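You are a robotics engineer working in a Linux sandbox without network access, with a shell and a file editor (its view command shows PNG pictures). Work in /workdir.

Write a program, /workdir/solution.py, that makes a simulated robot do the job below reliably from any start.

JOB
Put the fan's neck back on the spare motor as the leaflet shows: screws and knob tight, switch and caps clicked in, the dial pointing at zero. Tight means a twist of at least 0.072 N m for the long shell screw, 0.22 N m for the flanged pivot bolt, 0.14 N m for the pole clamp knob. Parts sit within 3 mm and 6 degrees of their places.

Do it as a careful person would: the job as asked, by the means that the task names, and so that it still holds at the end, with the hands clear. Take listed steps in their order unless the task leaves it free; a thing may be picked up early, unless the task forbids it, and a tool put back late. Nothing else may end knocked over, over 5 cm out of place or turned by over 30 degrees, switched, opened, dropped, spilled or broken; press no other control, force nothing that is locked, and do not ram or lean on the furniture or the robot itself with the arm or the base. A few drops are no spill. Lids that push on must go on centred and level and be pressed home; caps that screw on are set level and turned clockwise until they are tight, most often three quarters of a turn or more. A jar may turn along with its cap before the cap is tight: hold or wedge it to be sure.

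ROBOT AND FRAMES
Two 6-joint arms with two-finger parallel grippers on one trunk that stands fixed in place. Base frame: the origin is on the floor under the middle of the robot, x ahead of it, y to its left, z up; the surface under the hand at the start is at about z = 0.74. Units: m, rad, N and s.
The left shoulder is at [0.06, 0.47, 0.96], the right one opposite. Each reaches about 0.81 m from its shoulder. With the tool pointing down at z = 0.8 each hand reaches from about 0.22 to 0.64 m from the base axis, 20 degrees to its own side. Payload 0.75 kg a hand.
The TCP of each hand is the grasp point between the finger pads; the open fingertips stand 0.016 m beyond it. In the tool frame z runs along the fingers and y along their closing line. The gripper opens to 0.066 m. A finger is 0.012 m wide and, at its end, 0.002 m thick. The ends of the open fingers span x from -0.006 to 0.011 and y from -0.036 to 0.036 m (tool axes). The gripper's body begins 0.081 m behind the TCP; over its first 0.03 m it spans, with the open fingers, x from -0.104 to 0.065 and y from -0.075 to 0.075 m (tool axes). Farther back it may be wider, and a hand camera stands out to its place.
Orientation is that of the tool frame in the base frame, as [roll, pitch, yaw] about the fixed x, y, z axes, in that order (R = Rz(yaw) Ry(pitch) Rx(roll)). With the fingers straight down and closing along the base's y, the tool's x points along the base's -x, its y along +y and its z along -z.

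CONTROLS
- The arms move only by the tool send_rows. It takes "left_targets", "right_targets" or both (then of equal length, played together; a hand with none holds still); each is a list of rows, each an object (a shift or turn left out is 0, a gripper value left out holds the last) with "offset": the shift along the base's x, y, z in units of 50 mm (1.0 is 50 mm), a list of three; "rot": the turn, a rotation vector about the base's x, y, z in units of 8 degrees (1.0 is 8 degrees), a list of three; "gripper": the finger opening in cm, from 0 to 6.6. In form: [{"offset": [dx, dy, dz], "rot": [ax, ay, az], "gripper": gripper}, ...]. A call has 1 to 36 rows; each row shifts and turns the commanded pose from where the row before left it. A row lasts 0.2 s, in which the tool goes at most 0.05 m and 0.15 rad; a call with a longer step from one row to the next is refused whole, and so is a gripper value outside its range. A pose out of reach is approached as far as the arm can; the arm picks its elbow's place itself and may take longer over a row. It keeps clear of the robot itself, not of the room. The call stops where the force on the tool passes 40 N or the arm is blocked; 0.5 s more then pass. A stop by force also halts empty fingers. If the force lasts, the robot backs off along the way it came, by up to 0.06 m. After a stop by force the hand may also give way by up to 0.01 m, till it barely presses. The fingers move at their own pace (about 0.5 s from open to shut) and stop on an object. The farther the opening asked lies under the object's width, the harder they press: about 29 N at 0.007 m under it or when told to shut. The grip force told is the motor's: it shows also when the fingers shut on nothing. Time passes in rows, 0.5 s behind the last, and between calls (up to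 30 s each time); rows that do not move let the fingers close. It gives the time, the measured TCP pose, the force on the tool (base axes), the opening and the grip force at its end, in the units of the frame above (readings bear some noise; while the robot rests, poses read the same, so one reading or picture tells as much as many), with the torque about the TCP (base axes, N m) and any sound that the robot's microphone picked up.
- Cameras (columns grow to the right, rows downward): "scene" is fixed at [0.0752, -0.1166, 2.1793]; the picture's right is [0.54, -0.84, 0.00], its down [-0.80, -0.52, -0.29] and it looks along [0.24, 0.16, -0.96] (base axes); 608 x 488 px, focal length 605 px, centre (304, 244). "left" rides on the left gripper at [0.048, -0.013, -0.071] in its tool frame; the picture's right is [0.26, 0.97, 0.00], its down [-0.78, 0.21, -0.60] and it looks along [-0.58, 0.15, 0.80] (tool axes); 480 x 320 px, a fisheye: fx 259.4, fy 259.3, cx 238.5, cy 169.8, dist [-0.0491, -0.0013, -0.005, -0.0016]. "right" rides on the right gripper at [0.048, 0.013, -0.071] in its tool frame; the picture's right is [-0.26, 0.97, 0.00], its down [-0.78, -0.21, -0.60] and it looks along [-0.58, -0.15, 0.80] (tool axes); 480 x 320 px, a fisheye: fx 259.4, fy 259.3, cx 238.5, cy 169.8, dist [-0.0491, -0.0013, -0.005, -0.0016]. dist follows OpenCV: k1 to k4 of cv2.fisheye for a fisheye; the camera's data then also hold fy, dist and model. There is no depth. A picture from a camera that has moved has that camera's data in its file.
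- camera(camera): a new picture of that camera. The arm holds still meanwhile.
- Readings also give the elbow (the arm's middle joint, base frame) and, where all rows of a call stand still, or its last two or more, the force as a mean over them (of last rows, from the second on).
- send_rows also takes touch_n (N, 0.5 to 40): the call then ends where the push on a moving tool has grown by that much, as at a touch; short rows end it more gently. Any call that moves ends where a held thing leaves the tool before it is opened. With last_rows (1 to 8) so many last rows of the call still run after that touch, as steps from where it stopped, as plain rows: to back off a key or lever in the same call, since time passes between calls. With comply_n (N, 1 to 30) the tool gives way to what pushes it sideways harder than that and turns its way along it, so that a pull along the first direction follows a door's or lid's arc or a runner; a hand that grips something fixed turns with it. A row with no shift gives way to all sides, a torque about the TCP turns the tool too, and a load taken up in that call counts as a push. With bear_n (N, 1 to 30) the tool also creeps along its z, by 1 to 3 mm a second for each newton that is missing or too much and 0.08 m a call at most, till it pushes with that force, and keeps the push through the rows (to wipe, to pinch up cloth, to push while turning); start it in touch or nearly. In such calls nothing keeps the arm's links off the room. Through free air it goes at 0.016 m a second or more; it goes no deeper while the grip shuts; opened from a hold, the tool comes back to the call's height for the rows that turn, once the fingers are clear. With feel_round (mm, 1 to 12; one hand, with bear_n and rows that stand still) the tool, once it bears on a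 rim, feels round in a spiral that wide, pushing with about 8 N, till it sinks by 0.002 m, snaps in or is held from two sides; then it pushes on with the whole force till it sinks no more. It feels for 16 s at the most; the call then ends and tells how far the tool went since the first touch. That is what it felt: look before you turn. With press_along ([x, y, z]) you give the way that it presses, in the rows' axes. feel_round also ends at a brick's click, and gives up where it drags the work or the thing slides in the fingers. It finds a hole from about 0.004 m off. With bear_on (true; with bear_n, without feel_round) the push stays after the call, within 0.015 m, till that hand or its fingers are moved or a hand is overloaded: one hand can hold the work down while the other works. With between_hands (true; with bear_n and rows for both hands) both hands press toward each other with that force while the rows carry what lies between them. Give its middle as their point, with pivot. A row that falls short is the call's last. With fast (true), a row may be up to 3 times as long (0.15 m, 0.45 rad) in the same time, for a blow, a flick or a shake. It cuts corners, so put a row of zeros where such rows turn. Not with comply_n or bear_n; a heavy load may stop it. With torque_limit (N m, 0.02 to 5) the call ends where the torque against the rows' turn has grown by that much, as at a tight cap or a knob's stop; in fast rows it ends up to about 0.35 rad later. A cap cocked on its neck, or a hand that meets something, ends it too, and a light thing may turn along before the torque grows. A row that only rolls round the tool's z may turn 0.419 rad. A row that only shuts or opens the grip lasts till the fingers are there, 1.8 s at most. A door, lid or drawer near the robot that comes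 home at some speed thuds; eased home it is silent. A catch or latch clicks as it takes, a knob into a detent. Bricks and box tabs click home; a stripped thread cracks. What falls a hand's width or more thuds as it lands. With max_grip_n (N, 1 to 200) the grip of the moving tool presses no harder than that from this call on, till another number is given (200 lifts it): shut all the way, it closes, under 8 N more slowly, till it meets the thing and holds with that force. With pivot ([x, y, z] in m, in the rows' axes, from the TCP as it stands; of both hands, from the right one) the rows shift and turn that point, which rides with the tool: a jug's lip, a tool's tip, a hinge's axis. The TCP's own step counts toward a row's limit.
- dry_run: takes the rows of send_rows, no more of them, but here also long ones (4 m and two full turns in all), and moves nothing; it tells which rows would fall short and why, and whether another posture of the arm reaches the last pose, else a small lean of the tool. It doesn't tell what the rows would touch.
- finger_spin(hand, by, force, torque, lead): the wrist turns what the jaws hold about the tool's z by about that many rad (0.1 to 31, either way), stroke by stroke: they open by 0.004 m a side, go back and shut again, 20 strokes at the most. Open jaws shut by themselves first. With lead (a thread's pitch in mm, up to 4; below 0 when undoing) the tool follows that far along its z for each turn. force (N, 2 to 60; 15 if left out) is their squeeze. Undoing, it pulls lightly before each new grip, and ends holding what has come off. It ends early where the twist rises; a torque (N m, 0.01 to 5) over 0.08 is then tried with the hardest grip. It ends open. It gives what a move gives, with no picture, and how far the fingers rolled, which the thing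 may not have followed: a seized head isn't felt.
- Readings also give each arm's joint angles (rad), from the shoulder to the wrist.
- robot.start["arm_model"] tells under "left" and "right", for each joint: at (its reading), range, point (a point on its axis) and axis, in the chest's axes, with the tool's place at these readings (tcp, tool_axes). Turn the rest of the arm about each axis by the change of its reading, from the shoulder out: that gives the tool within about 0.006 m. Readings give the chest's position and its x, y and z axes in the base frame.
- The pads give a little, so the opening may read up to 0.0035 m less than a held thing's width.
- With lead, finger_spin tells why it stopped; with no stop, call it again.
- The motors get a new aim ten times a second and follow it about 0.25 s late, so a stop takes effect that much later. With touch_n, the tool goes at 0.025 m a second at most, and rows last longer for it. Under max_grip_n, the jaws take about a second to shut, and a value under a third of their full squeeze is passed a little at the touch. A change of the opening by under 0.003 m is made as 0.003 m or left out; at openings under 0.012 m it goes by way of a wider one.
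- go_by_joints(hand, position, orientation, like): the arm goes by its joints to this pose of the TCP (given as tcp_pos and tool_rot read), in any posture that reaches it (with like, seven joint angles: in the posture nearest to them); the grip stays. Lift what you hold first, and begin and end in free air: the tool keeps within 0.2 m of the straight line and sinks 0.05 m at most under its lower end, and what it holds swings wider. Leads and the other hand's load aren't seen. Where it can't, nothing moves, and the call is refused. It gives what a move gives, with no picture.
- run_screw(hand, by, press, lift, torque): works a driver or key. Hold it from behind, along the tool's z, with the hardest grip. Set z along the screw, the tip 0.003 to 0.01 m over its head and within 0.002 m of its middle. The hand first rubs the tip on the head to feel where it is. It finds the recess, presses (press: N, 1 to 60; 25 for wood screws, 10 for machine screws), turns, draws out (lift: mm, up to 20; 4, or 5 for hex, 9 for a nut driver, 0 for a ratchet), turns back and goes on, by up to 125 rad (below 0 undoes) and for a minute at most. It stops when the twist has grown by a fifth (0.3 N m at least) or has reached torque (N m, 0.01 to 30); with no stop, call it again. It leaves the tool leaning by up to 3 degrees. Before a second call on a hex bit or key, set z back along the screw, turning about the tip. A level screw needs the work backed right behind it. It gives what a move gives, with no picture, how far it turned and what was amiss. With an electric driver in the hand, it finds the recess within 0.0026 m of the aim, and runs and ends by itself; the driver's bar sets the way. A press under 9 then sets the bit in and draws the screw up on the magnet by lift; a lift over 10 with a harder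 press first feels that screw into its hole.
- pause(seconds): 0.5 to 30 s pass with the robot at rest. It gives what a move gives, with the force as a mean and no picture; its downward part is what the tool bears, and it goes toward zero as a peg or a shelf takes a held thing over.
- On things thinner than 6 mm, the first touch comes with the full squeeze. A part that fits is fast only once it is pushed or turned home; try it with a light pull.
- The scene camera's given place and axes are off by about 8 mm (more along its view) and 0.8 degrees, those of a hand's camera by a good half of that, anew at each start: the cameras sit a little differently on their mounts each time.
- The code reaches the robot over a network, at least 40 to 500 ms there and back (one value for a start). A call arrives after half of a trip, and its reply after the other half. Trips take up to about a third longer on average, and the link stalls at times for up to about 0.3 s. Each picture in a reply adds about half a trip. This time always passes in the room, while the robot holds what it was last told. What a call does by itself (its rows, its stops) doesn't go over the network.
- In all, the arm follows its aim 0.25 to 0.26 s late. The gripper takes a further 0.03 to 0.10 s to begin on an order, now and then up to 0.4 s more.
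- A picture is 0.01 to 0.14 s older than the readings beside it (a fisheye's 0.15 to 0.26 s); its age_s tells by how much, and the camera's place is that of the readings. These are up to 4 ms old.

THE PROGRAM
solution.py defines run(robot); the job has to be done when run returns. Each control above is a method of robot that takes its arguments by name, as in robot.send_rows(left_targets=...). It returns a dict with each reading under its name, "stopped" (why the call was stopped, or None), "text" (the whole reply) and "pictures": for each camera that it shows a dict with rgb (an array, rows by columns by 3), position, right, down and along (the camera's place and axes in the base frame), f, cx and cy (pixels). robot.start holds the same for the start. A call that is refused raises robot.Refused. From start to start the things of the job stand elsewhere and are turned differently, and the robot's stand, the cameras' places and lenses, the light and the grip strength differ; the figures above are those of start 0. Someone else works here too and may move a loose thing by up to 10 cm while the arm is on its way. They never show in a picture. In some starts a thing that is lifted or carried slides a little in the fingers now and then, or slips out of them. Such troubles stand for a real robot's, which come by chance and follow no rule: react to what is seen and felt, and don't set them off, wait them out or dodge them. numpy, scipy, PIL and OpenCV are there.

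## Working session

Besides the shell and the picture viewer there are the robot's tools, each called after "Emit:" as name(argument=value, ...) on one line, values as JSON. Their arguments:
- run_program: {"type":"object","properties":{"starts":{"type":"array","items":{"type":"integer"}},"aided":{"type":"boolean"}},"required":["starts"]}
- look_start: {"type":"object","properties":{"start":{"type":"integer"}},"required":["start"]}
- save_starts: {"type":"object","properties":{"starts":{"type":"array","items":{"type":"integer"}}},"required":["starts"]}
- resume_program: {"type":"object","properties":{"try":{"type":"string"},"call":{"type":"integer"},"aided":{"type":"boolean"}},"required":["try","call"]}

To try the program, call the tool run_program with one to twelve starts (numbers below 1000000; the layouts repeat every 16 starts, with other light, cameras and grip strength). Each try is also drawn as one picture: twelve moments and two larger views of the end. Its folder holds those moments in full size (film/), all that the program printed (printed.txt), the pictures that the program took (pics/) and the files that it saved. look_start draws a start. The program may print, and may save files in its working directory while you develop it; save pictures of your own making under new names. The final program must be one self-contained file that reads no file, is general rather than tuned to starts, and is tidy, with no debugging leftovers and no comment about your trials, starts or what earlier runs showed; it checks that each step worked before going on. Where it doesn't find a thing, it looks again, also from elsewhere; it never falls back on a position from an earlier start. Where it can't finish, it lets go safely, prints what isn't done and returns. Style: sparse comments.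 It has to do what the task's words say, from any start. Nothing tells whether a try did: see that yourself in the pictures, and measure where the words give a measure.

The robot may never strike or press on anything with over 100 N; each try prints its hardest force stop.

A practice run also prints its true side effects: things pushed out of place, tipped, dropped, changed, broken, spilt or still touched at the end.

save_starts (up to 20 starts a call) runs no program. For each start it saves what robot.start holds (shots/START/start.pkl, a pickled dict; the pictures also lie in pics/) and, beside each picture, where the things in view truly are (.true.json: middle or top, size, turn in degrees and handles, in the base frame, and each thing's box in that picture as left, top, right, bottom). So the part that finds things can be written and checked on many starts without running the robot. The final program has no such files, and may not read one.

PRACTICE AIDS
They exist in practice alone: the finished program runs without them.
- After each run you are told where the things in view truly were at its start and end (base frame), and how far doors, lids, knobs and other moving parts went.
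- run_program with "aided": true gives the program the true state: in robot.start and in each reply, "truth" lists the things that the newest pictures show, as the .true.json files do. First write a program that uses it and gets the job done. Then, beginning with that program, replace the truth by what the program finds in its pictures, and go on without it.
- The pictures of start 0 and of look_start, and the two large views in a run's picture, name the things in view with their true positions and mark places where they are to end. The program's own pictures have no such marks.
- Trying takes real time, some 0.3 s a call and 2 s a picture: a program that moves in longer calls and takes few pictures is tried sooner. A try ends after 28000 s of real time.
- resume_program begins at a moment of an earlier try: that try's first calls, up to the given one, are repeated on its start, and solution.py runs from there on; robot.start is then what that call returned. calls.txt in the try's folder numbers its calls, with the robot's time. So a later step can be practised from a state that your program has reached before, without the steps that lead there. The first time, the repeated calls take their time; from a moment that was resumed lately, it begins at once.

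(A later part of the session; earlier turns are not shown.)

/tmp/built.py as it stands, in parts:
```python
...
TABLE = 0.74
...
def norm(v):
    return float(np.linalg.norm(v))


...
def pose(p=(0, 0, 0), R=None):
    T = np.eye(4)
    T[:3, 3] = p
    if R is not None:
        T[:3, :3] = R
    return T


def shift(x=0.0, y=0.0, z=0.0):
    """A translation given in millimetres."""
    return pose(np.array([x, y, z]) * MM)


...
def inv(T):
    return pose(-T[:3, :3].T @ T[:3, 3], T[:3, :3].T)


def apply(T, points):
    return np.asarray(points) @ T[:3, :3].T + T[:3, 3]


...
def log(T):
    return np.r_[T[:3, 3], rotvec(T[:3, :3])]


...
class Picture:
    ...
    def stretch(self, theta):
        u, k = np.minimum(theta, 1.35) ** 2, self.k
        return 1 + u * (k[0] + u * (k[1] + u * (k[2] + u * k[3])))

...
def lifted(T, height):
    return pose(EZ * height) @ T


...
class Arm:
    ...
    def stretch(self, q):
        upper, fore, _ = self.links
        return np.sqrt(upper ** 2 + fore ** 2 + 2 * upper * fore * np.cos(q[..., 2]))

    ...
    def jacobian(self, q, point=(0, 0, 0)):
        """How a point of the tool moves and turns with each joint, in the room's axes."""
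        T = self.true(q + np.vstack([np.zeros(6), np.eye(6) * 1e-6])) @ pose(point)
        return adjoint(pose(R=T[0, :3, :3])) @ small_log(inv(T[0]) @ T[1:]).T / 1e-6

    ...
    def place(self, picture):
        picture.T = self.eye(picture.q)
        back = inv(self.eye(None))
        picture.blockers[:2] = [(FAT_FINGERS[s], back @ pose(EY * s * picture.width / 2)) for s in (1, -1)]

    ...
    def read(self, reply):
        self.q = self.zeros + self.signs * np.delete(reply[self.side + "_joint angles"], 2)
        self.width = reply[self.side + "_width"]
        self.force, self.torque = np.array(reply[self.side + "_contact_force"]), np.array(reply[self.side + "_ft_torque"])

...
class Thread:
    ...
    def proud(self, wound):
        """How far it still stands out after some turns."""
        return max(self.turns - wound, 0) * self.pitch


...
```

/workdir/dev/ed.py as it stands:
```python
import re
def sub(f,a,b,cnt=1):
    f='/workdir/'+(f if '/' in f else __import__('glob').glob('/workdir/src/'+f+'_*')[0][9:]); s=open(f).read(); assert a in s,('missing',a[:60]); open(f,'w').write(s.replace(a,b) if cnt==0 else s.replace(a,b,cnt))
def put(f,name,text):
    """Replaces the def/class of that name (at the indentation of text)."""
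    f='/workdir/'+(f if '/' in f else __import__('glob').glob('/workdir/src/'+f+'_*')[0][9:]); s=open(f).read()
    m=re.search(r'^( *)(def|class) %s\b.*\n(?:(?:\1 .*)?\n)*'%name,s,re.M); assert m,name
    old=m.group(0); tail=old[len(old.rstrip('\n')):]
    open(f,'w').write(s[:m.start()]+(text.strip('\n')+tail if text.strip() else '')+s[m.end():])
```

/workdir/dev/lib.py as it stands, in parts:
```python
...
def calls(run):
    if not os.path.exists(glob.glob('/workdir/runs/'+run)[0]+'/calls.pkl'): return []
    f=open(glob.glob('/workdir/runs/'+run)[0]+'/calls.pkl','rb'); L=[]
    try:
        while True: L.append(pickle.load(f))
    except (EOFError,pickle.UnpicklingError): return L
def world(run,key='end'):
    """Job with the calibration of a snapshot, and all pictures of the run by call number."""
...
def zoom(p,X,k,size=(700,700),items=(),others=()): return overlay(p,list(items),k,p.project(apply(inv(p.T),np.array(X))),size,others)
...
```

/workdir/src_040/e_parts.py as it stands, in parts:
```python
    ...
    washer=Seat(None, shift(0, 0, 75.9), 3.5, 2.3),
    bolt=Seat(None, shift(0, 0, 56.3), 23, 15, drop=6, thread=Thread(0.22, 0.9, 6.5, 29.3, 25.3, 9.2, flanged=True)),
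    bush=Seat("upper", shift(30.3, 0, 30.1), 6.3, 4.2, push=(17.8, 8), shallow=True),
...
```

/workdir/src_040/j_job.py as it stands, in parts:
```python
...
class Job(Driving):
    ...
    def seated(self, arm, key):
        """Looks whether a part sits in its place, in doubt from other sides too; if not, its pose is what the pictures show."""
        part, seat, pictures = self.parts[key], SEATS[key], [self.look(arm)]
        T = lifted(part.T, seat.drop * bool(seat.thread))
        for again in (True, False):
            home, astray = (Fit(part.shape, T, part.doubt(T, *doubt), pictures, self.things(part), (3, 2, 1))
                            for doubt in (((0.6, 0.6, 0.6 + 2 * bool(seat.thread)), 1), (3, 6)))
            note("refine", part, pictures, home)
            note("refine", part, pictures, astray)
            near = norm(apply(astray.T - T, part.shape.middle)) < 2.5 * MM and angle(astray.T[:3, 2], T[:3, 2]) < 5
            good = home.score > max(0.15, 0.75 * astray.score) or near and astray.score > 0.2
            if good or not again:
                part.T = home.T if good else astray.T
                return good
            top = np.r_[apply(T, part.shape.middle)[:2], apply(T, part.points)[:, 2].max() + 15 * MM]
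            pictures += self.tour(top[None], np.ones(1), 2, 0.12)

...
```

```bash
cd /workdir/dev; export OMP_NUM_THREADS=1 OPENBLAS_NUM_THREADS=1; ls -la ../runs/040_start173/calls.pkl; cat s9.py; python s9.py 040_start173 1019 1042 | cut -c1-200; python s9.py 040_start173 1072 1096 | cut -c1-200; grep -E "1031 |1040 |1083 |1094 " ../runs/040_start173/log.txt | cut -c1-500
```

```text
-rw-r--r-- 1 agent agent 74257650 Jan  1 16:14 ../runs/040_start173/calls.pkl
# s9.py run a b : per call tip position rel. bench, joints, force
from lib import *
job,P=world(sys.argv[1]); a,b=map(int,sys.argv[2:4]); q0=None
for n,name,k,r in calls(sys.argv[1]):
    if a<=n<=b and 'clock' in r:
        arm=job.arms['right_targets' in k or k.get('hand')=='right']; arm.read(r); q0=arm.q if q0 is None else q0
        print(n,name[:2],'%.0f'%r['clock'],(apply(inv(job.bench.T)@arm.tool,TIP)*1e3).round(1),((arm.q-q0)*1e3).round().astype(int),'F',arm.force.round().astype(int),'Tz %.2f w %.1f'%(arm.torque[2],arm.width*1e3),r['stopped'] or '')
1019 go 1416 [  1.3   7.1 129.5] [0 0 0 0 0 0] F [-17 -12   0] Tz -0.16 w 19.5 
1021 se 1418 [  1.9   5.8 117.6] [  7  24 -23 -51  11  22] F [-13 -10   2] Tz -0.03 w 19.5 
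1022 se 1419 [  1.9   5.6 109. ] [  7  31  -5 -37 -15   1] F [-2 -2  3] Tz -0.02 w 19.5 
1023 go 1420 [  0.7   6.8 108.6] [ 11  31  -5 -44 -17   8] F [-3 -2 -3] Tz -0.19 w 19.5 
1024 go 1421 [  1.6   6.8 108.6] [ 11  31  -4 -45 -22   1] F [13 10 -2] Tz 0.13 w 19.5 
1025 go 1422 [  1.8   6.4 108.3] [ 11  31  -4 -49 -22   3] F [ 4  4 -3] Tz -0.13 w 19.5 
1026 go 1422 [  1.1   5.5 106.1] [ 11  31   2 -49 -24   3] F [15 12 -1] Tz 0.15 w 19.5 
1027 go 1423 [  1.2   6.  106. ] [ 12  31   3 -49 -28   1] F [11  8 -2] Tz 0.07 w 19.5 
1028 go 1424 [  1.5   5.9 106. ] [ 12  31   3 -51 -29   1] F [12  9 -1] Tz 0.07 w 19.5 
1029 go 1425 [ -0.5   4.7 104.7] [ 12  31   3 -54 -17   1] F [-6 -5 -2] Tz -0.15 w 19.5 
1030 go 1426 [ -0.1   5.5 106.1] [ 12  31   0 -52 -17   0] F [-6 -6  0] Tz 0.19 w 19.5 
1031 go 1427 [  2.6   5.8 108.5] [ 12  29  -2 -59 -26   5] F [-8 -7 -2] Tz -0.15 w 19.5 
1032 go 1428 [  2.8   6.8 108.1] [ 12  31  -2 -51 -31  -6] F [0 0 4] Tz 0.18 w 19.5 
1033 go 1428 [  2.1   6.  105. ] [ 12  35  -2 -54 -28  -2] F [-12 -10   2] Tz -0.15 w 19.5 
1034 go 1429 [  2.1   6.  105. ] [ 12  35  -2 -54 -28  -2] F [-5 -3  4] Tz 0.08 w 19.5 
1035 go 1430 [  2.1   6.  105. ] [ 12  35  -2 -54 -28  -4] F [-4 -3  5] Tz 0.19 w 19.5 
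1036 go 1431 [  2.    7.1 104.7] [ 14  36  -2 -54 -33   5] F [-3 -3  7] Tz 0.09 w 19.5 
1037 go 1432 [  1.8   7.4 104.8] [ 14  36  -2 -52 -33   3] F [-11  -8   7] Tz 0.18 w 19.5 
1038 go 1433 [ 1.   5.8 95.8] [ 14  49  -2 -56 -33   1] F [-10  -9   4] Tz -0.16 w 19.5 
1039 se 1434 [ 1.7  6.1 93.2] [ 14  54  -2 -54 -40  -2] F [ 0 -2  4] Tz 0.13 w 19.5 
1040 se 1435 [ 1.1  6.7 88.9] [ 18  61  -4 -65 -45   3] F [6 6 0] Tz 0.21 w 19.5 stopped in row 2 (right hand): the force on the tool passed its limit at 128 N (the readings are from after the stop); 
1041 go 1436 [ 1.   6.6 89.1] [ 18  61  -5 -66 -43   1] F [ 5  3 -2] Tz 0.08 w 19.5 
1042 se 1437 [ 1.2  6.4 89. ] [ 18  61  -5 -68 -43   1] F [ 5  2 -2] Tz 0.14 w 19.5 
1073 se 1485 [  0.7   2.2 112.3] [0 0 0 0 0 0] F [-7 -6  3] Tz 0.15 w 19.5 
1074 se 1486 [  0.4   3.1 102.9] [  2  16   0   4 -12  -2] F [-12 -10   2] Tz 0.09 w 19.5 
1075 go 1487 [  1.6   4.4 103.9] [  3  16   0   6 -22   0] F [ 1  0 -1] Tz 0.12 w 19.5 
1076 go 1488 [ -0.1   3.6 102.9] [  3  16   0   4 -12   0] F [-5 -3 -3] Tz -0.12 w 19.5 
1077 go 1489 [  1.7   3.8 104.1] [  3  14   2   2 -22   2] F [12  9 -1] Tz 0.14 w 19.5 
1078 go 1490 [  1.1   4.8 104.3] [  5  14   2   2 -24   2] F [15 12 -1] Tz 0.17 w 19.5 
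1079 go 1490 [ -0.5   3.6 103.1] [  5  14   2  -3 -14   2] F [-2 -1 -2] Tz -0.04 w 19.5 
1080 go 1491 [  0.3   4.6 103.4] [  7  14   2  -7 -22   5] F [13  9  0] Tz 0.12 w 19.5 
1081 go 1492 [  0.    4.1 102.6] [  7  14   4  -8 -22   7] F [10  7 -2] Tz 0.13 w 19.5 
1082 go 1493 [  0.4   4.2 102.7] [  7  14   4  -8 -24   7] F [10  7 -1] Tz 0.13 w 19.5 
1083 go 1494 [  0.4   4.2 102.7] [  7  14   4  -8 -24   5] F [ 9  9 -2] Tz 0.13 w 19.5 
1084 go 1495 [  1.    3.9 102.6] [  7  14   4 -12 -26  14] F [-10  -7   2] Tz -0.12 w 19.5 
1085 se 1496 [  0.1   4.6 100.8] [  9  14  11  -8 -35   3] F [0 0 4] Tz 0.20 w 19.5 
1086 se 1497 [ 0.3  5.1 98.3] [  9  19  11  -3 -40   5] F [-13 -12   4] Tz 0.16 w 19.5 
1087 se 1499 [-0.2  5.  95.7] [  9  23  11  -1 -40   5] F [-13 -10   3] Tz 0.11 w 19.5 
1088 se 1500 [ 0.3  4.  92.2] [  7  25  21   9 -52 -19] F [3 2 4] Tz 0.21 w 19.5 
1089 se 1501 [ 0.3  4.  92.2] [  7  25  21   9 -52 -14] F [-14 -10   3] Tz -0.12 w 19.5 
1090 se 1502 [ 0.4  3.7 92. ] [  7  25  21   7 -52 -12] F [-13 -10   3] Tz -0.11 w 19.5 
1091 se 1503 [ 0.5  3.8 91.8] [  7  26  20   7 -52 -12] F [-12 -10   3] Tz -0.01 w 19.5 
1092 se 1504 [-0.4  5.  89.8] [  9  32  14   6 -49  -9] F [-15 -12   3] Tz -0.14 w 19.5 
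1093 go 1505 [-0.2  5.  89.9] [  9  32  14   6 -50 -11] F [-4 -3  4] Tz 0.14 w 19.5 
1094 go 1506 [ 1.   4.5 89.7] [  9  32  14  -1 -54  -7] F [6 5 1] Tz 0.09 w 19.5 stopped (right hand): the force on the tool passed its limit at 98 N (the readings are from after the stop); the comman
1095 go 1507 [ 0.6  4.1 88.9] [  9  32  16  -1 -54  -7] F [ 2  2 -2] Tz 0.03 w 19.5 
1096 se 1508 [ 1.5  4.2 90.7] [  9  30  14  -5 -54  -4] F [ 2  2 -2] Tz 0.00 w 19.5 
1031 1427s settled 2.0,-0.4,3.5 rot -0.3,-1.7,0.2 F -8.5,-7.2,-1.8 w 19.5 z 120.6
   s 2.9,1.3,5.6 Fz4;   s 2.1,0.3,2.5 Fz2;   s 2.1,0.3,2.5 Fz4;   s 2.1,0.3,2.5 Fz5;   s 1.8,1.5,2.2 Fz7;   s 1.7,1.7,2.4 Fz7;   s 0.7,-0.1,-6.6 Fz4;   s 0.7,0.3,5.3 Fz4;1040 1435s TEXT stopped in row 2 (right hand): the force on the tool passed its limit at 128 N (the readings are from after the stop); the commanded pose is now the measured one
1083 1494s settled -0.1,0.5,-1.8 rot -0.7,-0.4,-0.0 F 9.2,8.9,-1.8 w 19.5 z 114.9
   s 0.2,-0.1,0.6 Fz2;   s -0.9,0.7,13.3 Fz4;   s -0.7,1.2,10.7 Fz4;   s -1.2,1.1,8.2 Fz3;   s -0.7,0.1,4.6 Fz4;   s -0.7,0.1,4.6 Fz3;   s -0.6,-0.2,4.5 Fz3;   s -0.5,-0.1,4.2 Fz3;   s -1.4,1.1,2.2 Fz3;   s -1.2,1.2,2.3 Fz4;1094 1506s TEXT stopped (right hand): the force on the tool passed its limit at 98 N (the readings are from after the stop); the commanded pose is now the measured one
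```

```bash
cd /workdir/dev; export OMP_NUM_THREADS=1 OPENBLAS_NUM_THREADS=1; cat > x8.py <<'E'
from lib import *
job,P=world('040_start173')
for n,name,k,r in calls('040_start173'):
    if n in(1039,1040,1093,1094):
        arm=job.arms[1]; arm.read(r); J=arm.jacobian(arm.q); print(n,arm.q,arm.stretch(arm.q),arm.links,np.linalg.svd(np.linalg.inv(J.T)[:3])[1], np.linalg.norm(np.linalg.inv(J.T)[:3],axis=0)); 
        if n in(1040,1094): print(k)
E
python x8.py; sed -n '/def effort/,/def snatch/p' ../src/f_room.py
```

```text
1039 [ 0.7  -0.45  0.74  0.6   0.78 -0.9 ] 0.5646979331468418 (0.30584084096143876, 0.2999477621186729, 0.1997146714690736) [11.61  3.24  2.5 ] [1.78 4.82 9.07 2.69 4.35 4.09]
1040 [ 0.71 -0.44  0.74  0.59  0.77 -0.89] 0.5649169470300845 (0.30584084096143876, 0.2999477621186729, 0.1997146714690736) [11.63  3.25  2.5 ] [1.78 4.83 9.09 2.68 4.38 4.06]
{'right_targets': [{'offset': [0.00545283, 0.003549351, -0.00596141], 'rot': [0.002833691, -0.006911564, -0.005158326]}, {'offset': [-0.007334495, -0.000518922, -0.033157407], 'rot': [-0.003396617, 0.006562949, 0.00515838]}], 'fast': False}
1093 [ 0.7  -0.45  0.77  0.63  0.76 -0.91] 0.5617994521190721 (0.30584084096143876, 0.2999477621186729, 0.1997146714690736) [11.32  3.29  2.51] [1.79 4.69 8.78 2.82 4.17 4.21]
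1094 [ 0.7  -0.45  0.77  0.62  0.76 -0.91] 0.5617994521190721 (0.30584084096143876, 0.2999477621186729, 0.1997146714690736) [11.32  3.3   2.51] [1.79 4.69 8.78 2.82 4.19 4.2 ]
{'hand': 'right', 'position': [0.5173265584872458, 0.021468282180422155, 0.856878076364298], 'orientation': [3.060931064083241, 0.721186644338987, -1.9093658997677458], 'like': [0.7013090384471975, 0.9180424433061237, 0.0, 0.9515014767002907, 0.6237427401089585, 0.7620902391782453, -0.9086963711456442]}
    def effort(self, arm, tools, openings, things, sloping=14, least=0.0):
        """A cost for each tool pose; infinite where the hand can't come down to it or its jaws slope too much."""
        cost = np.full(len(tools), np.inf)
        tilt, slope = np.arccos(np.clip(-tools[:, 2, 2], -1, 1)) / DEG, np.abs(tools[:, 2, 1]) / (sloping * DEG)
        ids = np.flatnonzero((tilt < 63) & (slope < 1))
        q, above = arm.joints(tools[ids]), arm.joints(lifted(tools[ids], 35 * MM))
        stretch = np.maximum(arm.stretch(q), arm.stretch(above))
        cost[ids] = ((tilt[ids] / 32) ** 2 + 5 * slope[ids] ** 2 + 0.03 * q[:, 5] ** 2 + np.exp((0.2 - q[:, 4]) / 0.12)
                     + 2 * np.exp((stretch - REACH) / (8 * MM)))
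        ok = arm.allows(q) & arm.allows(above) & (np.abs(q[:, 5]) < 2.9) & (stretch < REACH - 3 * MM)
        for joints, weight in ((q, 0.6), (above, 0.4)):
            if ok.any():
                spare = self.clearance(arm, joints[ok], (np.zeros(len(tools)) + openings)[ids[ok]], things, enough=5 * MM)
                cost[ids[ok]] += weight * (1 - spare / (5 * MM)) ** 2 + np.minimum(spare / MM, 0) ** 2
                ok[ok] = spare >= least
        cost[ids[~ok]] = np.inf
        return cost

    def grip_costs(self, part, poses, things, seated=False):
        """For each arm and each of a part's grips the least cost over equivalent poses, and the tool pose that has it."""
        tools, openings = np.concatenate(poses[:, None] @ part.grips), np.tile(part.widths, len(poses)) + (4 if seated else 9) * MM
        cost = np.array([self.effort(arm, tools, openings, things) for arm in self.arms])
        if seated and part.slender:
            cost += [arm.unsteadiness(arm.joints(tools)) for arm in self.arms]
        cost = cost.reshape(2, len(poses), -1)
        return cost.min(1) + part.dislikes / 2, tools[cost.argmin(1) * len(part.grips) + range(len(part.grips))]

    def snatch_costs(self, arm, part, pads, grips, changes, things):
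```

```bash
cd /workdir; sed -n '/def snatch/,$p' src/f_room.py; sed -n '1,/def effort/p' src/f_room.py
```

```text
    def snatch_costs(self, arm, part, pads, grips, changes, things):
        """Costs, tool poses and openings for grips that are skewed, sloped, pitched and shifted by shares of what they bear."""
        skews, slopes, widths = changes[:, 0] * part.askews[grips] * DEG, changes[:, 1] * 30 * DEG, part.widths[grips]
        headings, aslant = np.arctan2(pads[:, 1, 1], pads[:, 0, 1]), np.arccos(np.cos(skews) * np.cos(slopes))
        tools = spun(2, headings + skews) @ spun(1, slopes) @ spun(2, -headings) @ pads @ spun(1, changes[:, 2] * 6 * DEG)
        tools[:, :3, 3] = pads[:, :3, 3] + (tools[:, :3, 0] * changes[:, 3:4] + tools[:, :3, 2] * changes[:, 4:]) * widths[:, None] / 4
        tools, openings = tools @ pose(-PAD), np.minimum((widths + 14 * MM * np.sin(aslant)) / np.cos(aslant) + 7 * MM, WIDEST)
        cost = self.effort(arm, tools, openings, [*things, (part.shape, part.T)], 32, -15 * MM)
        ok = np.isfinite(cost)
        cost += part.dislikes[grips] + (skews / 0.45) ** 2 + 2 * (changes[:, 3:] ** 2).sum(1)
        cost[ok] += (5 * MM / part.bite(tools[ok], widths[ok])) ** 2
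        ok = cost < cost.min() + 5
        if ok.any():
            cost[ok] += np.minimum((self.clearance(arm, arm.joints(tools[ok]), widths[ok], things, enough=1 * MM) / MM - 1) ** 2, 5)
        return cost, tools, openings

    def snatch(self, part, things, rounds=9):
        """The cheapest way found to take a part, be it askew or off its middle, which will do for moving it to a better place."""
        pads, best = (part.T @ part.turns)[:, None] @ part.grips @ pose(PAD), Take(25)
        upright = np.argwhere((pads[..., 2, 2] < -0.4) & (np.abs(pads[..., 2, 1]) < 0.14 + np.abs(pads[..., 2, 1]).min(0)))
        for arm in sorted(self.free_arms(), key=lambda arm: norm(arm.shoulder - part.T[:3, 3])) if len(upright) else ():
            picks, changes = upright[:0], np.zeros((0, 5))
            for tries in range(rounds):
                if best.cost < 1.5 + 0.4 * tries:
                    break
                varied = np.repeat(changes, 20, 0) + self.random.normal(0, 0.12, (20 * len(changes), 5))
                picks = np.vstack([np.repeat(picks, 20, 0), self.random.choice(upright, 1500 if len(picks) or not tries else 20000)])
                changes = np.vstack([np.clip(varied, -1, 1), self.random.uniform(-1, 1, (len(picks) - len(varied), 5)) ** (1 if tries else 3)])
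                cost, tools, openings = self.snatch_costs(arm, part, pads[tuple(picks.T)], picks[:, 1], changes, things)
                if cost.min() < best.cost:
                    best = Take(cost.min(), arm, *(values[cost.argmin()] for values in (picks[:, 1], tools, openings)))
                kept = cost.argsort()[:min(np.isfinite(cost).sum(), 25)]
                picks, changes = picks[kept], changes[kept]
        return best if best.arm else Take(np.inf)

    def stops(self, part, seats, things, sides=(0, 0.07, -0.07, 0.22, -0.2)):
        """Ways to set a part down at roomy places: the equivalent poses, their grips' costs, and the cost from there to a seat."""
        front = apply(self.bench.T, EX * TOP[0][0] * MM)[0]
        points = lattice((max(front + 0.05, 0.26), -0.36), (0.48, 0.55), 0.01).reshape(-1, 3)
        room = self.distance(points + np.array([3, 60])[:, None, None] * MM * EZ, things, part.shape.radius + 32 * MM).min(0)
        stays = [(stay, 5 * abs(stay[2, 2] - part.resting(stay)[2, 2])) for stay in part.stays]
        if not any(part.same_side_up(part.T, stay) for stay in part.stays):
            stays.append((part.resting(part.T), 2))
        stops, dislikes = [], []
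        for side in sides:
            spot = points[(5 * room - np.hypot(points[:, 0] - 0.32, points[:, 1] - side)).argmax()]
            room = room - (np.linalg.norm(points - spot, axis=1) < 0.045)
            for stay, dislike in stays:
                for yaw in np.arange(0, 360 / (part.fold if abs(stay[2, 2]) > 0.99 else 1), 45):
                    T = turn(EZ, yaw) @ stay
                    stops.append(pose(spot - apply(T, part.shape.middle) * [1, 1, 0]) @ T @ part.turns)
                    dislikes.append(1 + dislike)
        there = np.array([self.grip_costs(part, poses, things)[0] for poses in stops])
        onward = self.grip_costs(part, seats, self.things(part), seated=True)[0]
        for _ in range(3):
            remaining = (there + onward).min((1, 2)) + dislikes
            onward = np.minimum(onward, (there + remaining[:, None, None]).min(0))
        return np.array(stops), there, remaining

    def route(self, part, seats):
        """How to take a part on its cheapest way to a seat, and the stops if it has to be set down between."""
        things, stops = self.things(part), None
        first, tools = self.grip_costs(part, part.T @ part.turns, things)
        total = first + self.grip_costs(part, seats, things, seated=True)[0]
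        if total.min() > 1.5:
            stops = _, there, remaining = self.stops(part, seats, things)
            via = first + (there + remaining[:, None, None]).min(0)
            moved = remaining[[part.same_side_up(part.T, T) for T in stops[0][:, 0]]].min() + 2
            if moved < min(via.min(), total.min()):
                take = self.snatch(part, things)
                if take.cost + moved < min(via.min(), total.min()):
                    return take, stops
            total, stops = (via, stops) if via.min() < total.min() else (total, None)
        side, grip = np.unravel_index(total.argmin(), total.shape)
        return Take(first[side, grip] if np.isfinite(total.min()) else np.inf, self.arms[side], grip,
                    tools[side, grip], part.widths[grip] + 7 * MM), stops

    def way(self, arm, goal, width):
        """A path to joint values over and round whatever stands between."""
        load, things = arm.load, self.things()
        ends = self.clearance(arm, np.array([arm.q, goal]), width, things, load, 25 * MM)
        ways = []
        for swing, rise in itertools.product((0, 0.3, -0.3), (0, 0.06, 0.12, 0.2, 0.3, 0.45, 0.6)):
            stops = [arm.q, *(np.clip(q + rise * np.array([swing, -1, 0, 0, 1, 0]), *arm.limits) for q in (arm.q, goal) if rise), goal]
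            path = sum((arm.paced(a, b) for a, b in zip(stops, stops[1:])), [])
            fine = np.vstack([np.linspace(a, b, 2, endpoint=False) for a, b in zip([arm.q, *path], path)])
            gone = np.r_[0, np.cumsum(np.abs(np.diff(fine, axis=0)) @ [0.5, 0.5, 0.35, 0.2, 0.2, 0.1])]
            wanted = np.minimum(np.minimum(ends[0] + gone / 5, ends[1] + (gone[-1] - gone) / 5), 25 * MM) - 3 * MM
            spare = self.clearance(arm, fine, width, things, load, 25 * MM)
            if spare.min() > min(ends.min(), 0) - 3 * MM:
                if (spare > wanted).all():
                    return path
                ways.append(((spare - wanted / 2).min() + spare.min(), path))
        if not ways:
            raise Trouble("there is no clear way")
        return max(ways, key=lambda way: way[0])[1]

    def travel(self, arm, goal, opening=None):
        self.busy = arm
        if opening is not None and opening < arm.width - 8 * MM:
            arm.grip(opening)
        arm.follow(self.way(arm, goal, max(arm.width, opening or 0)), opening, free=False)
        arm.nudge(np.zeros(6))


# ---------------------------------------------------------------- finding a way

FAR = 40 * MM


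def lattice(low, high, step):
    """Points on the table, rows along x and columns along y."""
    x, y = np.meshgrid(np.arange(low[0], high[0], step), np.arange(low[1], high[1], step), indexing="ij")
    return np.stack([x, y, np.full(x.shape, TABLE)], -1)


Take = collections.namedtuple("Take", "cost arm grip tool opening", defaults=[None] * 4)


class Room:
    """What stands where, and which moves keep clear of it."""

    def __init__(self, robot):
        self.robot = robot
        self.arms = [Arm(robot, "left"), Arm(robot, "right")]
        fixtures = cradle_shape() + stands_shape()
        self.wood = fixtures + Shape([box(*TOP, (-20, 0))])
        self.bench = Thing(fixtures + motor_shape() + surroundings_shape())
        self.leaflet = Thing(leaflet_shape())
        self.trunk = Thing(Shape([box((-150, 182), 1260, (700, 832))]), np.eye(4))
        self.parts = make_parts()
        self.driver = Part("screwdriver", driver_shape(), 4, None, pinch(109, 27), (95,))
        self.hand, self.busy = hand_shape(), self.arms[0]
        self.random = np.random.default_rng(0)

    def things(self, *but):
        """All that stands round the busy hand, among it the other hand if that holds something out."""
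        but += (self.busy.held,)
        found = [(p.shape, p.T) for p in (self.bench, self.leaflet, self.trunk, self.driver, *self.parts.values()) if p.T is not None and p not in but]
        return found + [(self.hand, arm.tool) for arm in self.arms if arm.held is not None and arm is not self.busy]

    def free_arms(self):
        return [arm for arm in self.arms if arm.held is None]

    def distance(self, points, things, limit=FAR):
        """From points to the nearest of the things, up to a limit."""
        flat = points.reshape(-1, 3)
        out = np.full(len(flat), limit)
        for shape, T in things:
            ids = np.flatnonzero(((flat - apply(T, shape.middle)) ** 2).sum(1) < (shape.radius + limit) ** 2)
            local = apply(inv(T), flat[ids])
            close = (local.max(0, initial=-9) > shape.lows - limit) & (local.min(0, initial=9) < shape.highs + limit)
            for i in np.flatnonzero(close.all(1)):
                near = ((local > shape.lows[i] - limit) & (local < shape.highs[i] + limit)).all(1)
                if near.any():
                    out[ids[near]] = np.minimum(out[ids[near]], shape.solids[i].distance(local[near]))
        return out.reshape(points.shape[:-1])

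    def clearance(self, arm, q, opening, things, load=None, enough=10 * MM):
        """The least room to spare around the hand, the forearm and a load, for a stack of joint values."""
        elbow, wrist, tool = (arm.base(arm.errors) @ T for T in arm.chain(q + arm.errors[6:12]))
        local = HAND[:, :3] + HAND[:, 3:4] * EY * (np.zeros(len(q)) + opening)[:, None, None]
        local[..., 1] *= -np.sign(arm.shoulder[1])
        needs = HAND[:, 4]
        if load is not None:
            local, needs = np.concatenate([local, np.tile(load, (len(q), 1, 1))], 1), np.r_[needs, np.zeros(len(load))]
        points = local @ tool[:, :3, :3].transpose(0, 2, 1) + tool[:, None, :3, 3]
        forearm = wrist[:, None, :3, 3] + np.linspace(0, 0.7, 7)[:, None] * (elbow - wrist)[:, None, :3, 3]
        points, needs = np.concatenate([points, forearm], 1), np.r_[needs, np.linspace(41, 52, 7) * MM]
        spare = np.minimum((points[..., 2] - TABLE - needs + 4 * np.maximum(points[..., 2] - TABLE - needs, 0)).min(1), enough)
        for group in (needs < 11 * MM, needs >= 11 * MM):
            gaps = self.distance(points[:, group], things, needs[group].max() + enough) - needs[group]
            spare = np.minimum(spare, gaps.min(1))
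        return spare

    def effort(self, arm, tools, openings, things, sloping=14, least=0.0):
```

```bash
cd /workdir/dev; cat > g9.py <<'E'
# g9.py runs key : route + inserted + texts in a step
import re,sys,glob
for f in sorted(sum((glob.glob('/workdir/runs/%s*/log.txt'%r) for r in sys.argv[1].split(',')),[])):
    for blk in open(f).read().split(' STEP ')[1:]:
        if blk.split()[0]==sys.argv[2]:
            r=re.findall(r'route .* (left|right) direct tilt (\d+)',blk); g=re.findall(r'grasp .* tilt (\S+) yaw \S+/(\S+)',blk); y=re.findall(r'refine .* tilt (\S+) yaw \S+/(\S+)',blk)
            print(f.split('/')[3][:3],f.split('/')[3][9:],r[-1:] and r[-1][0][0]+r[-1][1],g[-1:] and g[-1],y[-1:] and y[-1][1],*re.findall(r'inserted (\S+) rot \S+ F \S+,(\S+)',blk)[-1:],*['slip' if 'left the' in t else t[:60] for t in re.findall(r'TEXT (.*)',blk)])
E
python g9.py 035,037,038,040 bolt; grep -h "force on the tool" ../runs/03[2-9]*/log.txt ../runs/040*/log.txt | grep -o "at [0-9]* N" | sort | uniq -c | tr '\n' ' '
```

```text
035 100 l42 ('1/4', '-119.0') -119.0 ('-0.6,1.0,5.7', '5.2')
035 101 l41 ('1/1', '171.0') 170.0 ('0.2,0.9,5.9', '4.6')
035 102 l34 ('1/2', '-155.0') -156.0 ('0.2,-0.3,5.5', '4.9') slip
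035 103 l26 ('2/2', '-39.0') -40.0 ('-0.7,0.5,5.9', '3.7')
035 104 l41 ('2/3', '100.0') 108.0 ('0.5,0.9,6.2', '2.3')
035 107 l41 ('3/2', '94.0') 93.0 ('0.5,0.4,5.9', '4.1')
035 108 l41 ('1/2', '93.0') 93.0 ('0.1,0.4,6.2', '4.1')
035 109 r27 ('2/1', '-138.0') -139.0 ('0.4,0.4,6.0', '4.7')
035 111 l41 ('1/1', '75.0') 75.0 ('0.2,0.5,5.6', '3.1')
035 97 l41 ('2/5', '-154.0') -154.0 ('1.4,-1.2,12.5', '9.1')
035 98 l41 ('2/1', '33.0') 33.0 ('-1.0,1.2,6.3', '3.7')
035 99 l41 ('3/3', '-49.0') -49.0 ('0.3,0.1,5.4', '4.8')
037 112 l41 ('7/5', '116.0') 86.0 ('-1.3,0.4,7.5', '9.1')
037 113 l41 ('2/3', '-169.0') -169.0 ('-0.6,-1.6,6.6', '5.3')
037 114 l41 ('1/2', '-65.0') -64.0 ('-0.9,0.7,5.7', '3.9')
037 116 l41 ('1/3', '-118.0') -118.0 ('0.4,0.8,5.7', '4.3')
037 118 l34 ('1/2', '43.0') 43.0 ('0.2,-0.2,5.8', '4.1')
037 119 l49 ('0/7', '109.0') 137.0 ('0.3,-1.2,8.8', '8.6')
037 121 l41 ('1/2', '-169.0') -169.0 ('1.6,0.3,5.4', '4.8')
037 122 l41 ('1/3', '118.0') 117.0 ('-0.9,1.2,4.9', '4.4')
037 124 l41 ('1/24', '92.0') 83.0 ('1.5,0.4,10.7', '8.2')
037 125 r34 ('2/2', '-140.0') -139.0 ('-0.3,-1.9,5.4', '2.5')
037 126 l34 ('1/3', '116.0') 116.0 ('-0.2,1.2,6.0', '4.4')
038 129 l41 ('1/1', '-169.0') -172.0 ('-1.6,-0.6,9.1', '8.1') slip
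038 133 [] [] []
038 136 l41 ('0/5', '101.0') -28.0 ('0.3,0.5,5.9', '5.5')
038 138 l41 ('1/1', '118.0') 117.0 ('0.2,0.4,4.7', '4.8')
038 139 l41 ('5/5', '93.0') 93.0 ('0.6,1.3,5.8', '6.3')
038 141 r34 ('3/3', '-139.0') -139.0 ('0.2,0.5,6.1', '3.9')
038 142 l34 ('1/3', '93.0') 94.0 ('-0.0,2.0,6.0', '3.4')
038 143 l41 ('3/3', '76.0') 76.0 ('-0.5,0.6,5.6', '2.4')
040 160 l41 ('1/3', '102.0') 101.0 ('-0.2,0.1,5.6', '4.4')
040 161 l41 ('1/3', '116.0') 115.0 ('-0.7,1.3,5.7', '4.9')
040 162 l41 ('4/3', '-60.0') -60.0 ('-0.3,0.4,5.7', '3.6')
040 163 l41 ('2/2', '-115.0') -115.0 ('-0.5,-1.1,7.1', '8.4')
040 164 l41 ('2/0', '-114.0') -114.0 ('-0.0,0.3,6.6', '3.6')
040 166 l41 ('2/1', '13.0') 12.0 ('-1.8,0.2,6.4', '4.8')
040 167 l41 ('2/2', '101.0') 101.0 ('-0.8,0.2,6.2', '5.1')
040 168 l41 ('1/4', '116.0') 115.0 ('-0.9,0.3,5.5', '4.2')
040 169 l41 ('0/6', '117.0') 133.0 ('-0.1,0.9,5.8', '4.7')
040 172 l40 ('8/10', '94.0') 94.0 ('0.1,-0.3,6.2', '3.4')
040 173 r34 ('1/3', '-94.0') 31.0 stopped in row 2 (right hand): the force on the tool passed  stopped (right hand): the force on the tool passed its limit slip
      1 at 128 N      21 at 40 N       1 at 46 N       2 at 48 N       1 at 49 N       1 at 52 N       1 at 53 N       1 at 56 N       1 at 98 N 
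```

```bash
cd /workdir/dev; export OMP_NUM_THREADS=1 OPENBLAS_NUM_THREADS=1; PYTHONPATH=.:$PYTHONPATH python - <<'E'
from ed import *
sub('e','shift(0, 0, 56.3), 23, 15, drop=6,','shift(0, 0, 56.3), 23, 16, drop=12,')
sub('j','T = lifted(part.T, seat.drop * bool(seat.thread))','T = lifted(part.T, seat.thread.proud(part.wound) if seat.thread else 0)')
E
W=170 ./L 040_start213 "STEP lower" "STEP end" | head -50; python s9.py 040_start213 143 158 | cut -c1-150
```

```text
120 250s STEP lower real 429 cpu 52
120 250s route pivot bolt 6.70 left via tilt 20 slope -11 w 8 open 21
123 266s refine pivot bolt n 114 score 0.37 moved 0.8,0.3,0.0 -0.1,-0.5,1.4 est-true 1.5,0.6,-0.7 tilt 71/71 yaw -105/-104.0
133 277s gripped 0.9,-0.1,1.6 rot -0.5,0.3,0.4 F -4.5,2.2,5.7 w 0.3 z 37.3
135 279s grasp pivot bolt n 90 score 0.18 moved -0.5,0.0,0.1 -0.1,0.2,-1.6 est-true 4.1,1.7,-4.3 tilt 84/101 yaw -132/76.0
135 279s TROUBLE the pivot bolt isn't in the fingers
150 307s route pivot bolt 4.60 left via tilt 16 slope -11 w 5 open 14
156 325s refine pivot bolt n 127 score 0.33 moved 0.1,-1.0,-0.1 0.1,-0.2,-0.4 est-true 0.5,-0.3,-0.5 tilt 71/71 yaw 60/-154.0
157 327s TEXT stopped in row 5 (left hand): the force on the tool passed its limit at 48 N (the readings are from after the stop); the commanded pose is now the measured 
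158 328s TROUBLE the left arm was stopped
173 369s route pivot bolt 4.46 left via tilt 15 slope -10 w 5 open 14
179 387s refine pivot bolt n 130 score 0.35 moved -0.6,-0.7,-0.1 0.3,-0.1,0.2 est-true -0.3,-0.6,-1.3 tilt 71/71 yaw 60/-154.0
180 390s TEXT stopped in row 5 (left hand): the force on the tool passed its limit at 56 N (the readings are from after the stop); the commanded pose is now the measured 
181 391s TROUBLE the left arm was stopped
193 412s route pivot bolt 4.66 left via tilt 17 slope -11 w 5 open 14
197 428s refine pivot bolt n 125 score 0.35 moved 0.3,-0.3,-0.1 0.5,0.3,1.4 est-true 0.2,-0.5,-1.0 tilt 71/71 yaw 60/-154.0
199 432s TEXT stopped in row 7 (left hand): the force on the tool passed its limit at 46 N (the readings are from after the stop); the commanded pose is now the measured 
200 434s TROUBLE the left arm was stopped
212 447s route pivot bolt 4.41 left via tilt 14 slope -9 w 5 open 14
216 456s refine pivot bolt n 130 score 0.28 moved 0.4,0.2,-0.0 -0.2,0.3,0.4 est-true 0.4,0.2,-0.9 tilt 71/71 yaw 60/-154.0
217 458s TEXT stopped in row 5 (left hand): the force on the tool passed its limit at 52 N (the readings are from after the stop); the commanded pose is now the measured 
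218 460s TROUBLE the left arm was stopped
218 460s FAILED lower the left arm was stopped
223 468s STEP end real 585 cpu 99
143 se 295 [-104.1   55.8  145.2] [0 0 0 0 0 0] F [-13  11  -1] Tz 0.01 w 65.9 
144 go 296 [-104.6   55.   145.8] [-3  0 -2  2  2  0] F [-12  11  -2] Tz -0.04 w 65.9 
146 se 300 [-209.8  340.4  256.5] [  733  -962   832   -75  -124 -1191] F [10  0  5] Tz -0.03 w 65.9 
147 go 301 [-209.7  340.9  256.3] [  735  -964   834   -75  -127 -1192] F [8 0 4] Tz -0.07 w 65.9 
148 se 306 [-127.2  -39.   143.7] [1662  279 -405  364 -475 -108] F [-12 -16   0] Tz 0.15 w 65.9 
149 go 307 [-126.6  -38.1  145.3] [1662  279 -409  365 -476 -106] F [-11 -14   1] Tz 0.14 w 65.9 
151 se 318 [-208.2 -592.7  259.3] [  728  -958   827   -69  -119 -1194] F [9 0 2] Tz -0.01 w 65.9 
152 go 319 [-210.1 -592.7  257.7] [  728  -960   834   -69  -119 -1194] F [8 0 4] Tz -0.02 w 65.9 
153 se 320 [-210.2  341.3  255.1] [  735  -965   839   -73  -131 -1192] F [ 0  0 -2] Tz 0.01 w 32.1 
154 se 324 [-108.5   36.3   83.9] [   76  -192   560  -332  -846 -3151] F [-9  6  2] Tz -0.04 w 32.1 
155 go 325 [-107.8   36.    83.6] [   76  -191   560  -332  -850 -3152] F [-8  6  2] Tz -0.03 w 32.1 
157 se 327 [-106.3   34.5   43.9] [   81  -103   581  -395  -960 -3074] F [-3  2  6] Tz -0.01 w 11.9 stopped in row 5 (left hand): the force on the to
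158 go 328 [-106.4   34.9   43.9] [   82  -103   581  -396  -958 -3069] F [-2  2 -1] Tz 0.01 w 9.2 
```

```bash
cd /workdir/dev; export OMP_NUM_THREADS=1 OPENBLAS_NUM_THREADS=1; cat t7.py; grep -n "def bolt_shape" -A6 ../src/b_shapes.py; grep -n "def finger_shape" -A10 ../src/b_shapes.py; python s9.py 040_start213 122 134 | cut -c1-150; cat > x9.py <<'E'
from lib import *
job,P=world('040_start213'); ims=[]
for n in (123,135,156):
    p=P[n]; p.arm.place(p); t=[t for t in p.truth if 'bolt' in t['name']][0]; print(t['centre'],t['yaw'],t['tilt'])
    X=apply(job.bench.T@inv(pose([.51,.13,TABLE])),np.array(t['centre'])); ims.append(zoom(p,X,2.5,(440,440)))
cv2.imwrite('/workdir/v/a.png',np.hstack(ims))
E
python x9.py
```

```text
# t7.py run state key : best snatch candidates by clearance
from lib import *
room,P=world(sys.argv[1],sys.argv[2]); key=sys.argv[3]; p=room.parts[key]; things=room.things(p)
def eff(arm,tools,op,things,*a):
    q=arm.joints(tools); ids=np.flatnonzero(arm.allows(q)&(tools[:,2,2]<-.3))
    if len(ids):
        sp=np.concatenate([room.clearance(arm,q[i],op[i],things) for i in np.array_split(ids,1+len(ids)//2000)])
        for i,v in zip(ids[np.argsort(-sp)[:1]],-np.sort(-sp)):
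            P=apply(tools[i],HAND[:,:3]+HAND[:,3:4]*EY*op[i]); g=np.minimum(room.distance(P,things,.06),P[:,2]-TABLE)-HAND[:,4]; j=g.argmin()
            print('  ',arm.side,len(ids),'spare %.1f (hand %.1f) above %.1f tilt %.0f az %.0f slope %.0f stretch %.3f w %.0f'%(v*1e3,g.min()*1e3,room.clearance(arm,arm.joints(lifted(tools[i:i+1],.035)),op[i],things)[0]*1e3,angle(tools[i][:3,2],-EZ),heading(tools[i][:3,2]),np.degrees(np.arcsin(tools[i][2,1])),arm.stretch(q[i]),op[i]*1e3),HAND[j,:3]*1e3,(apply(inv(room.bench.T),P[j])*1e3).round(),'q5 %.1f'%q[i,5])
    return np.full(len(tools),np.inf)
room.effort=eff; room.snatch(p,things,3)
144:def bolt_shape():
145-    return Shape([tube(2.3, 0, 23.8), tube(10.4, 23.8, 25.3), tube(4.7, 25.3, 29.3)])
146-
147-
148-def knob_shape():
149-    neck, under, top = 11.0, 16.2, 26.2
150-    marks = [outline([turn(EZ, 22.5 * i)[:3, 0] * (13.8, 15.9)[i % 2] + z * EZ for i in range(16)]) for z in (under, top)]
185:def finger_shape(side, grow=0.0):
186-    """One finger in the tool's frame, with the jaws shut."""
187-    near, far, near_z, far_z, thick = 8.6, -3.4, 15.4, 15.3, 1.8
188-    tip_y, root_near, root_far, root_in, root_out, root_side = -0.2, 19.7, -9.0, 5.2, 26.0, 20.0
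189-    blade = [(near, tip_y, near_z), (far, tip_y, far_z), (near, tip_y + thick, near_z), (far, tip_y + thick, far_z),
190-             (root_near, root_in, -41), (root_far, root_in, -41), (root_side, root_out, -41), (root_far, root_out, -41)]
191-    knuckle = [(x, y, z) for y in (4.5, 24.5) for x, z in ((-7, -41), (21, -40.5), (27, -45), (30, -53), (27, -66), (-11, -66))]
192-    solids = []
193-    for corners in (np.array(blade), np.array(knuckle)):
194-        corners = np.vstack([corners + np.array(c) * grow for c in itertools.product((-1, 1), repeat=3)]) if grow else corners
195-        solids.append(Hull(corners * [1, side, 1], drawn=not solids and not grow))
122 go 266 [-124.7    2.7   95.7] [0 0 0 0 0 0] F [ 4 -3  5] Tz -0.19 w 65.9 
124 se 268 [-122.8    2.4   35.4] [   2  106   42  -35 -152   76] F [ 3 -2  5] Tz -0.07 w 30.0 
125 se 270 [-121.9    1.7   27. ] [   2  125   40  -40 -170   85] F [-5  5  5] Tz -0.17 w 30.0 
126 go 271 [-122.4    0.3   27.5] [   2  125   40  -49 -170   87] F [ 2 -2 -3] Tz 0.01 w 30.0 
127 go 272 [-123.2    0.7   27.6] [   2  125   40  -49 -166   87] F [ 1 -2 -2] Tz 0.10 w 30.0 
128 go 272 [-123.6    1.3   26.6] [   2  127   40  -47 -165   85] F [1 0 4] Tz -0.06 w 30.0 
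129 go 273 [-123.3    1.3   25.6] [   2  129   40  -47 -168   85] F [0 1 4] Tz -0.04 w 30.0 
130 go 274 [-125.6    2.1   22.6] [   2  136   40  -50 -163   87] F [-6  4  4] Tz -0.05 w 30.0 
131 go 275 [-125.6    3.2   22.1] [   3  137   40  -47 -161   87] F [-5  4  3] Tz 0.08 w 30.0 
132 go 276 [-125.9    3.4   21.2] [   3  139   40  -47 -161   87] F [-5  5  4] Tz 0.10 w 30.0 
133 se 277 [-124.7    2.2   22.9] [   5  137   38  -54 -161   89] F [-4  2  6] Tz -0.04 w 0.3 
134 se 279 [-126.2    2.8  100.3] [ -2 -11   2   2   8  -4] F [-1  1 -8] Tz 0.16 w 0.3 
[0.376, 0.124, 0.757] -104.0 71
[0.375, 0.12, 0.84] 76.0 101
[0.4, 0.164, 0.757] -154.0 71
```

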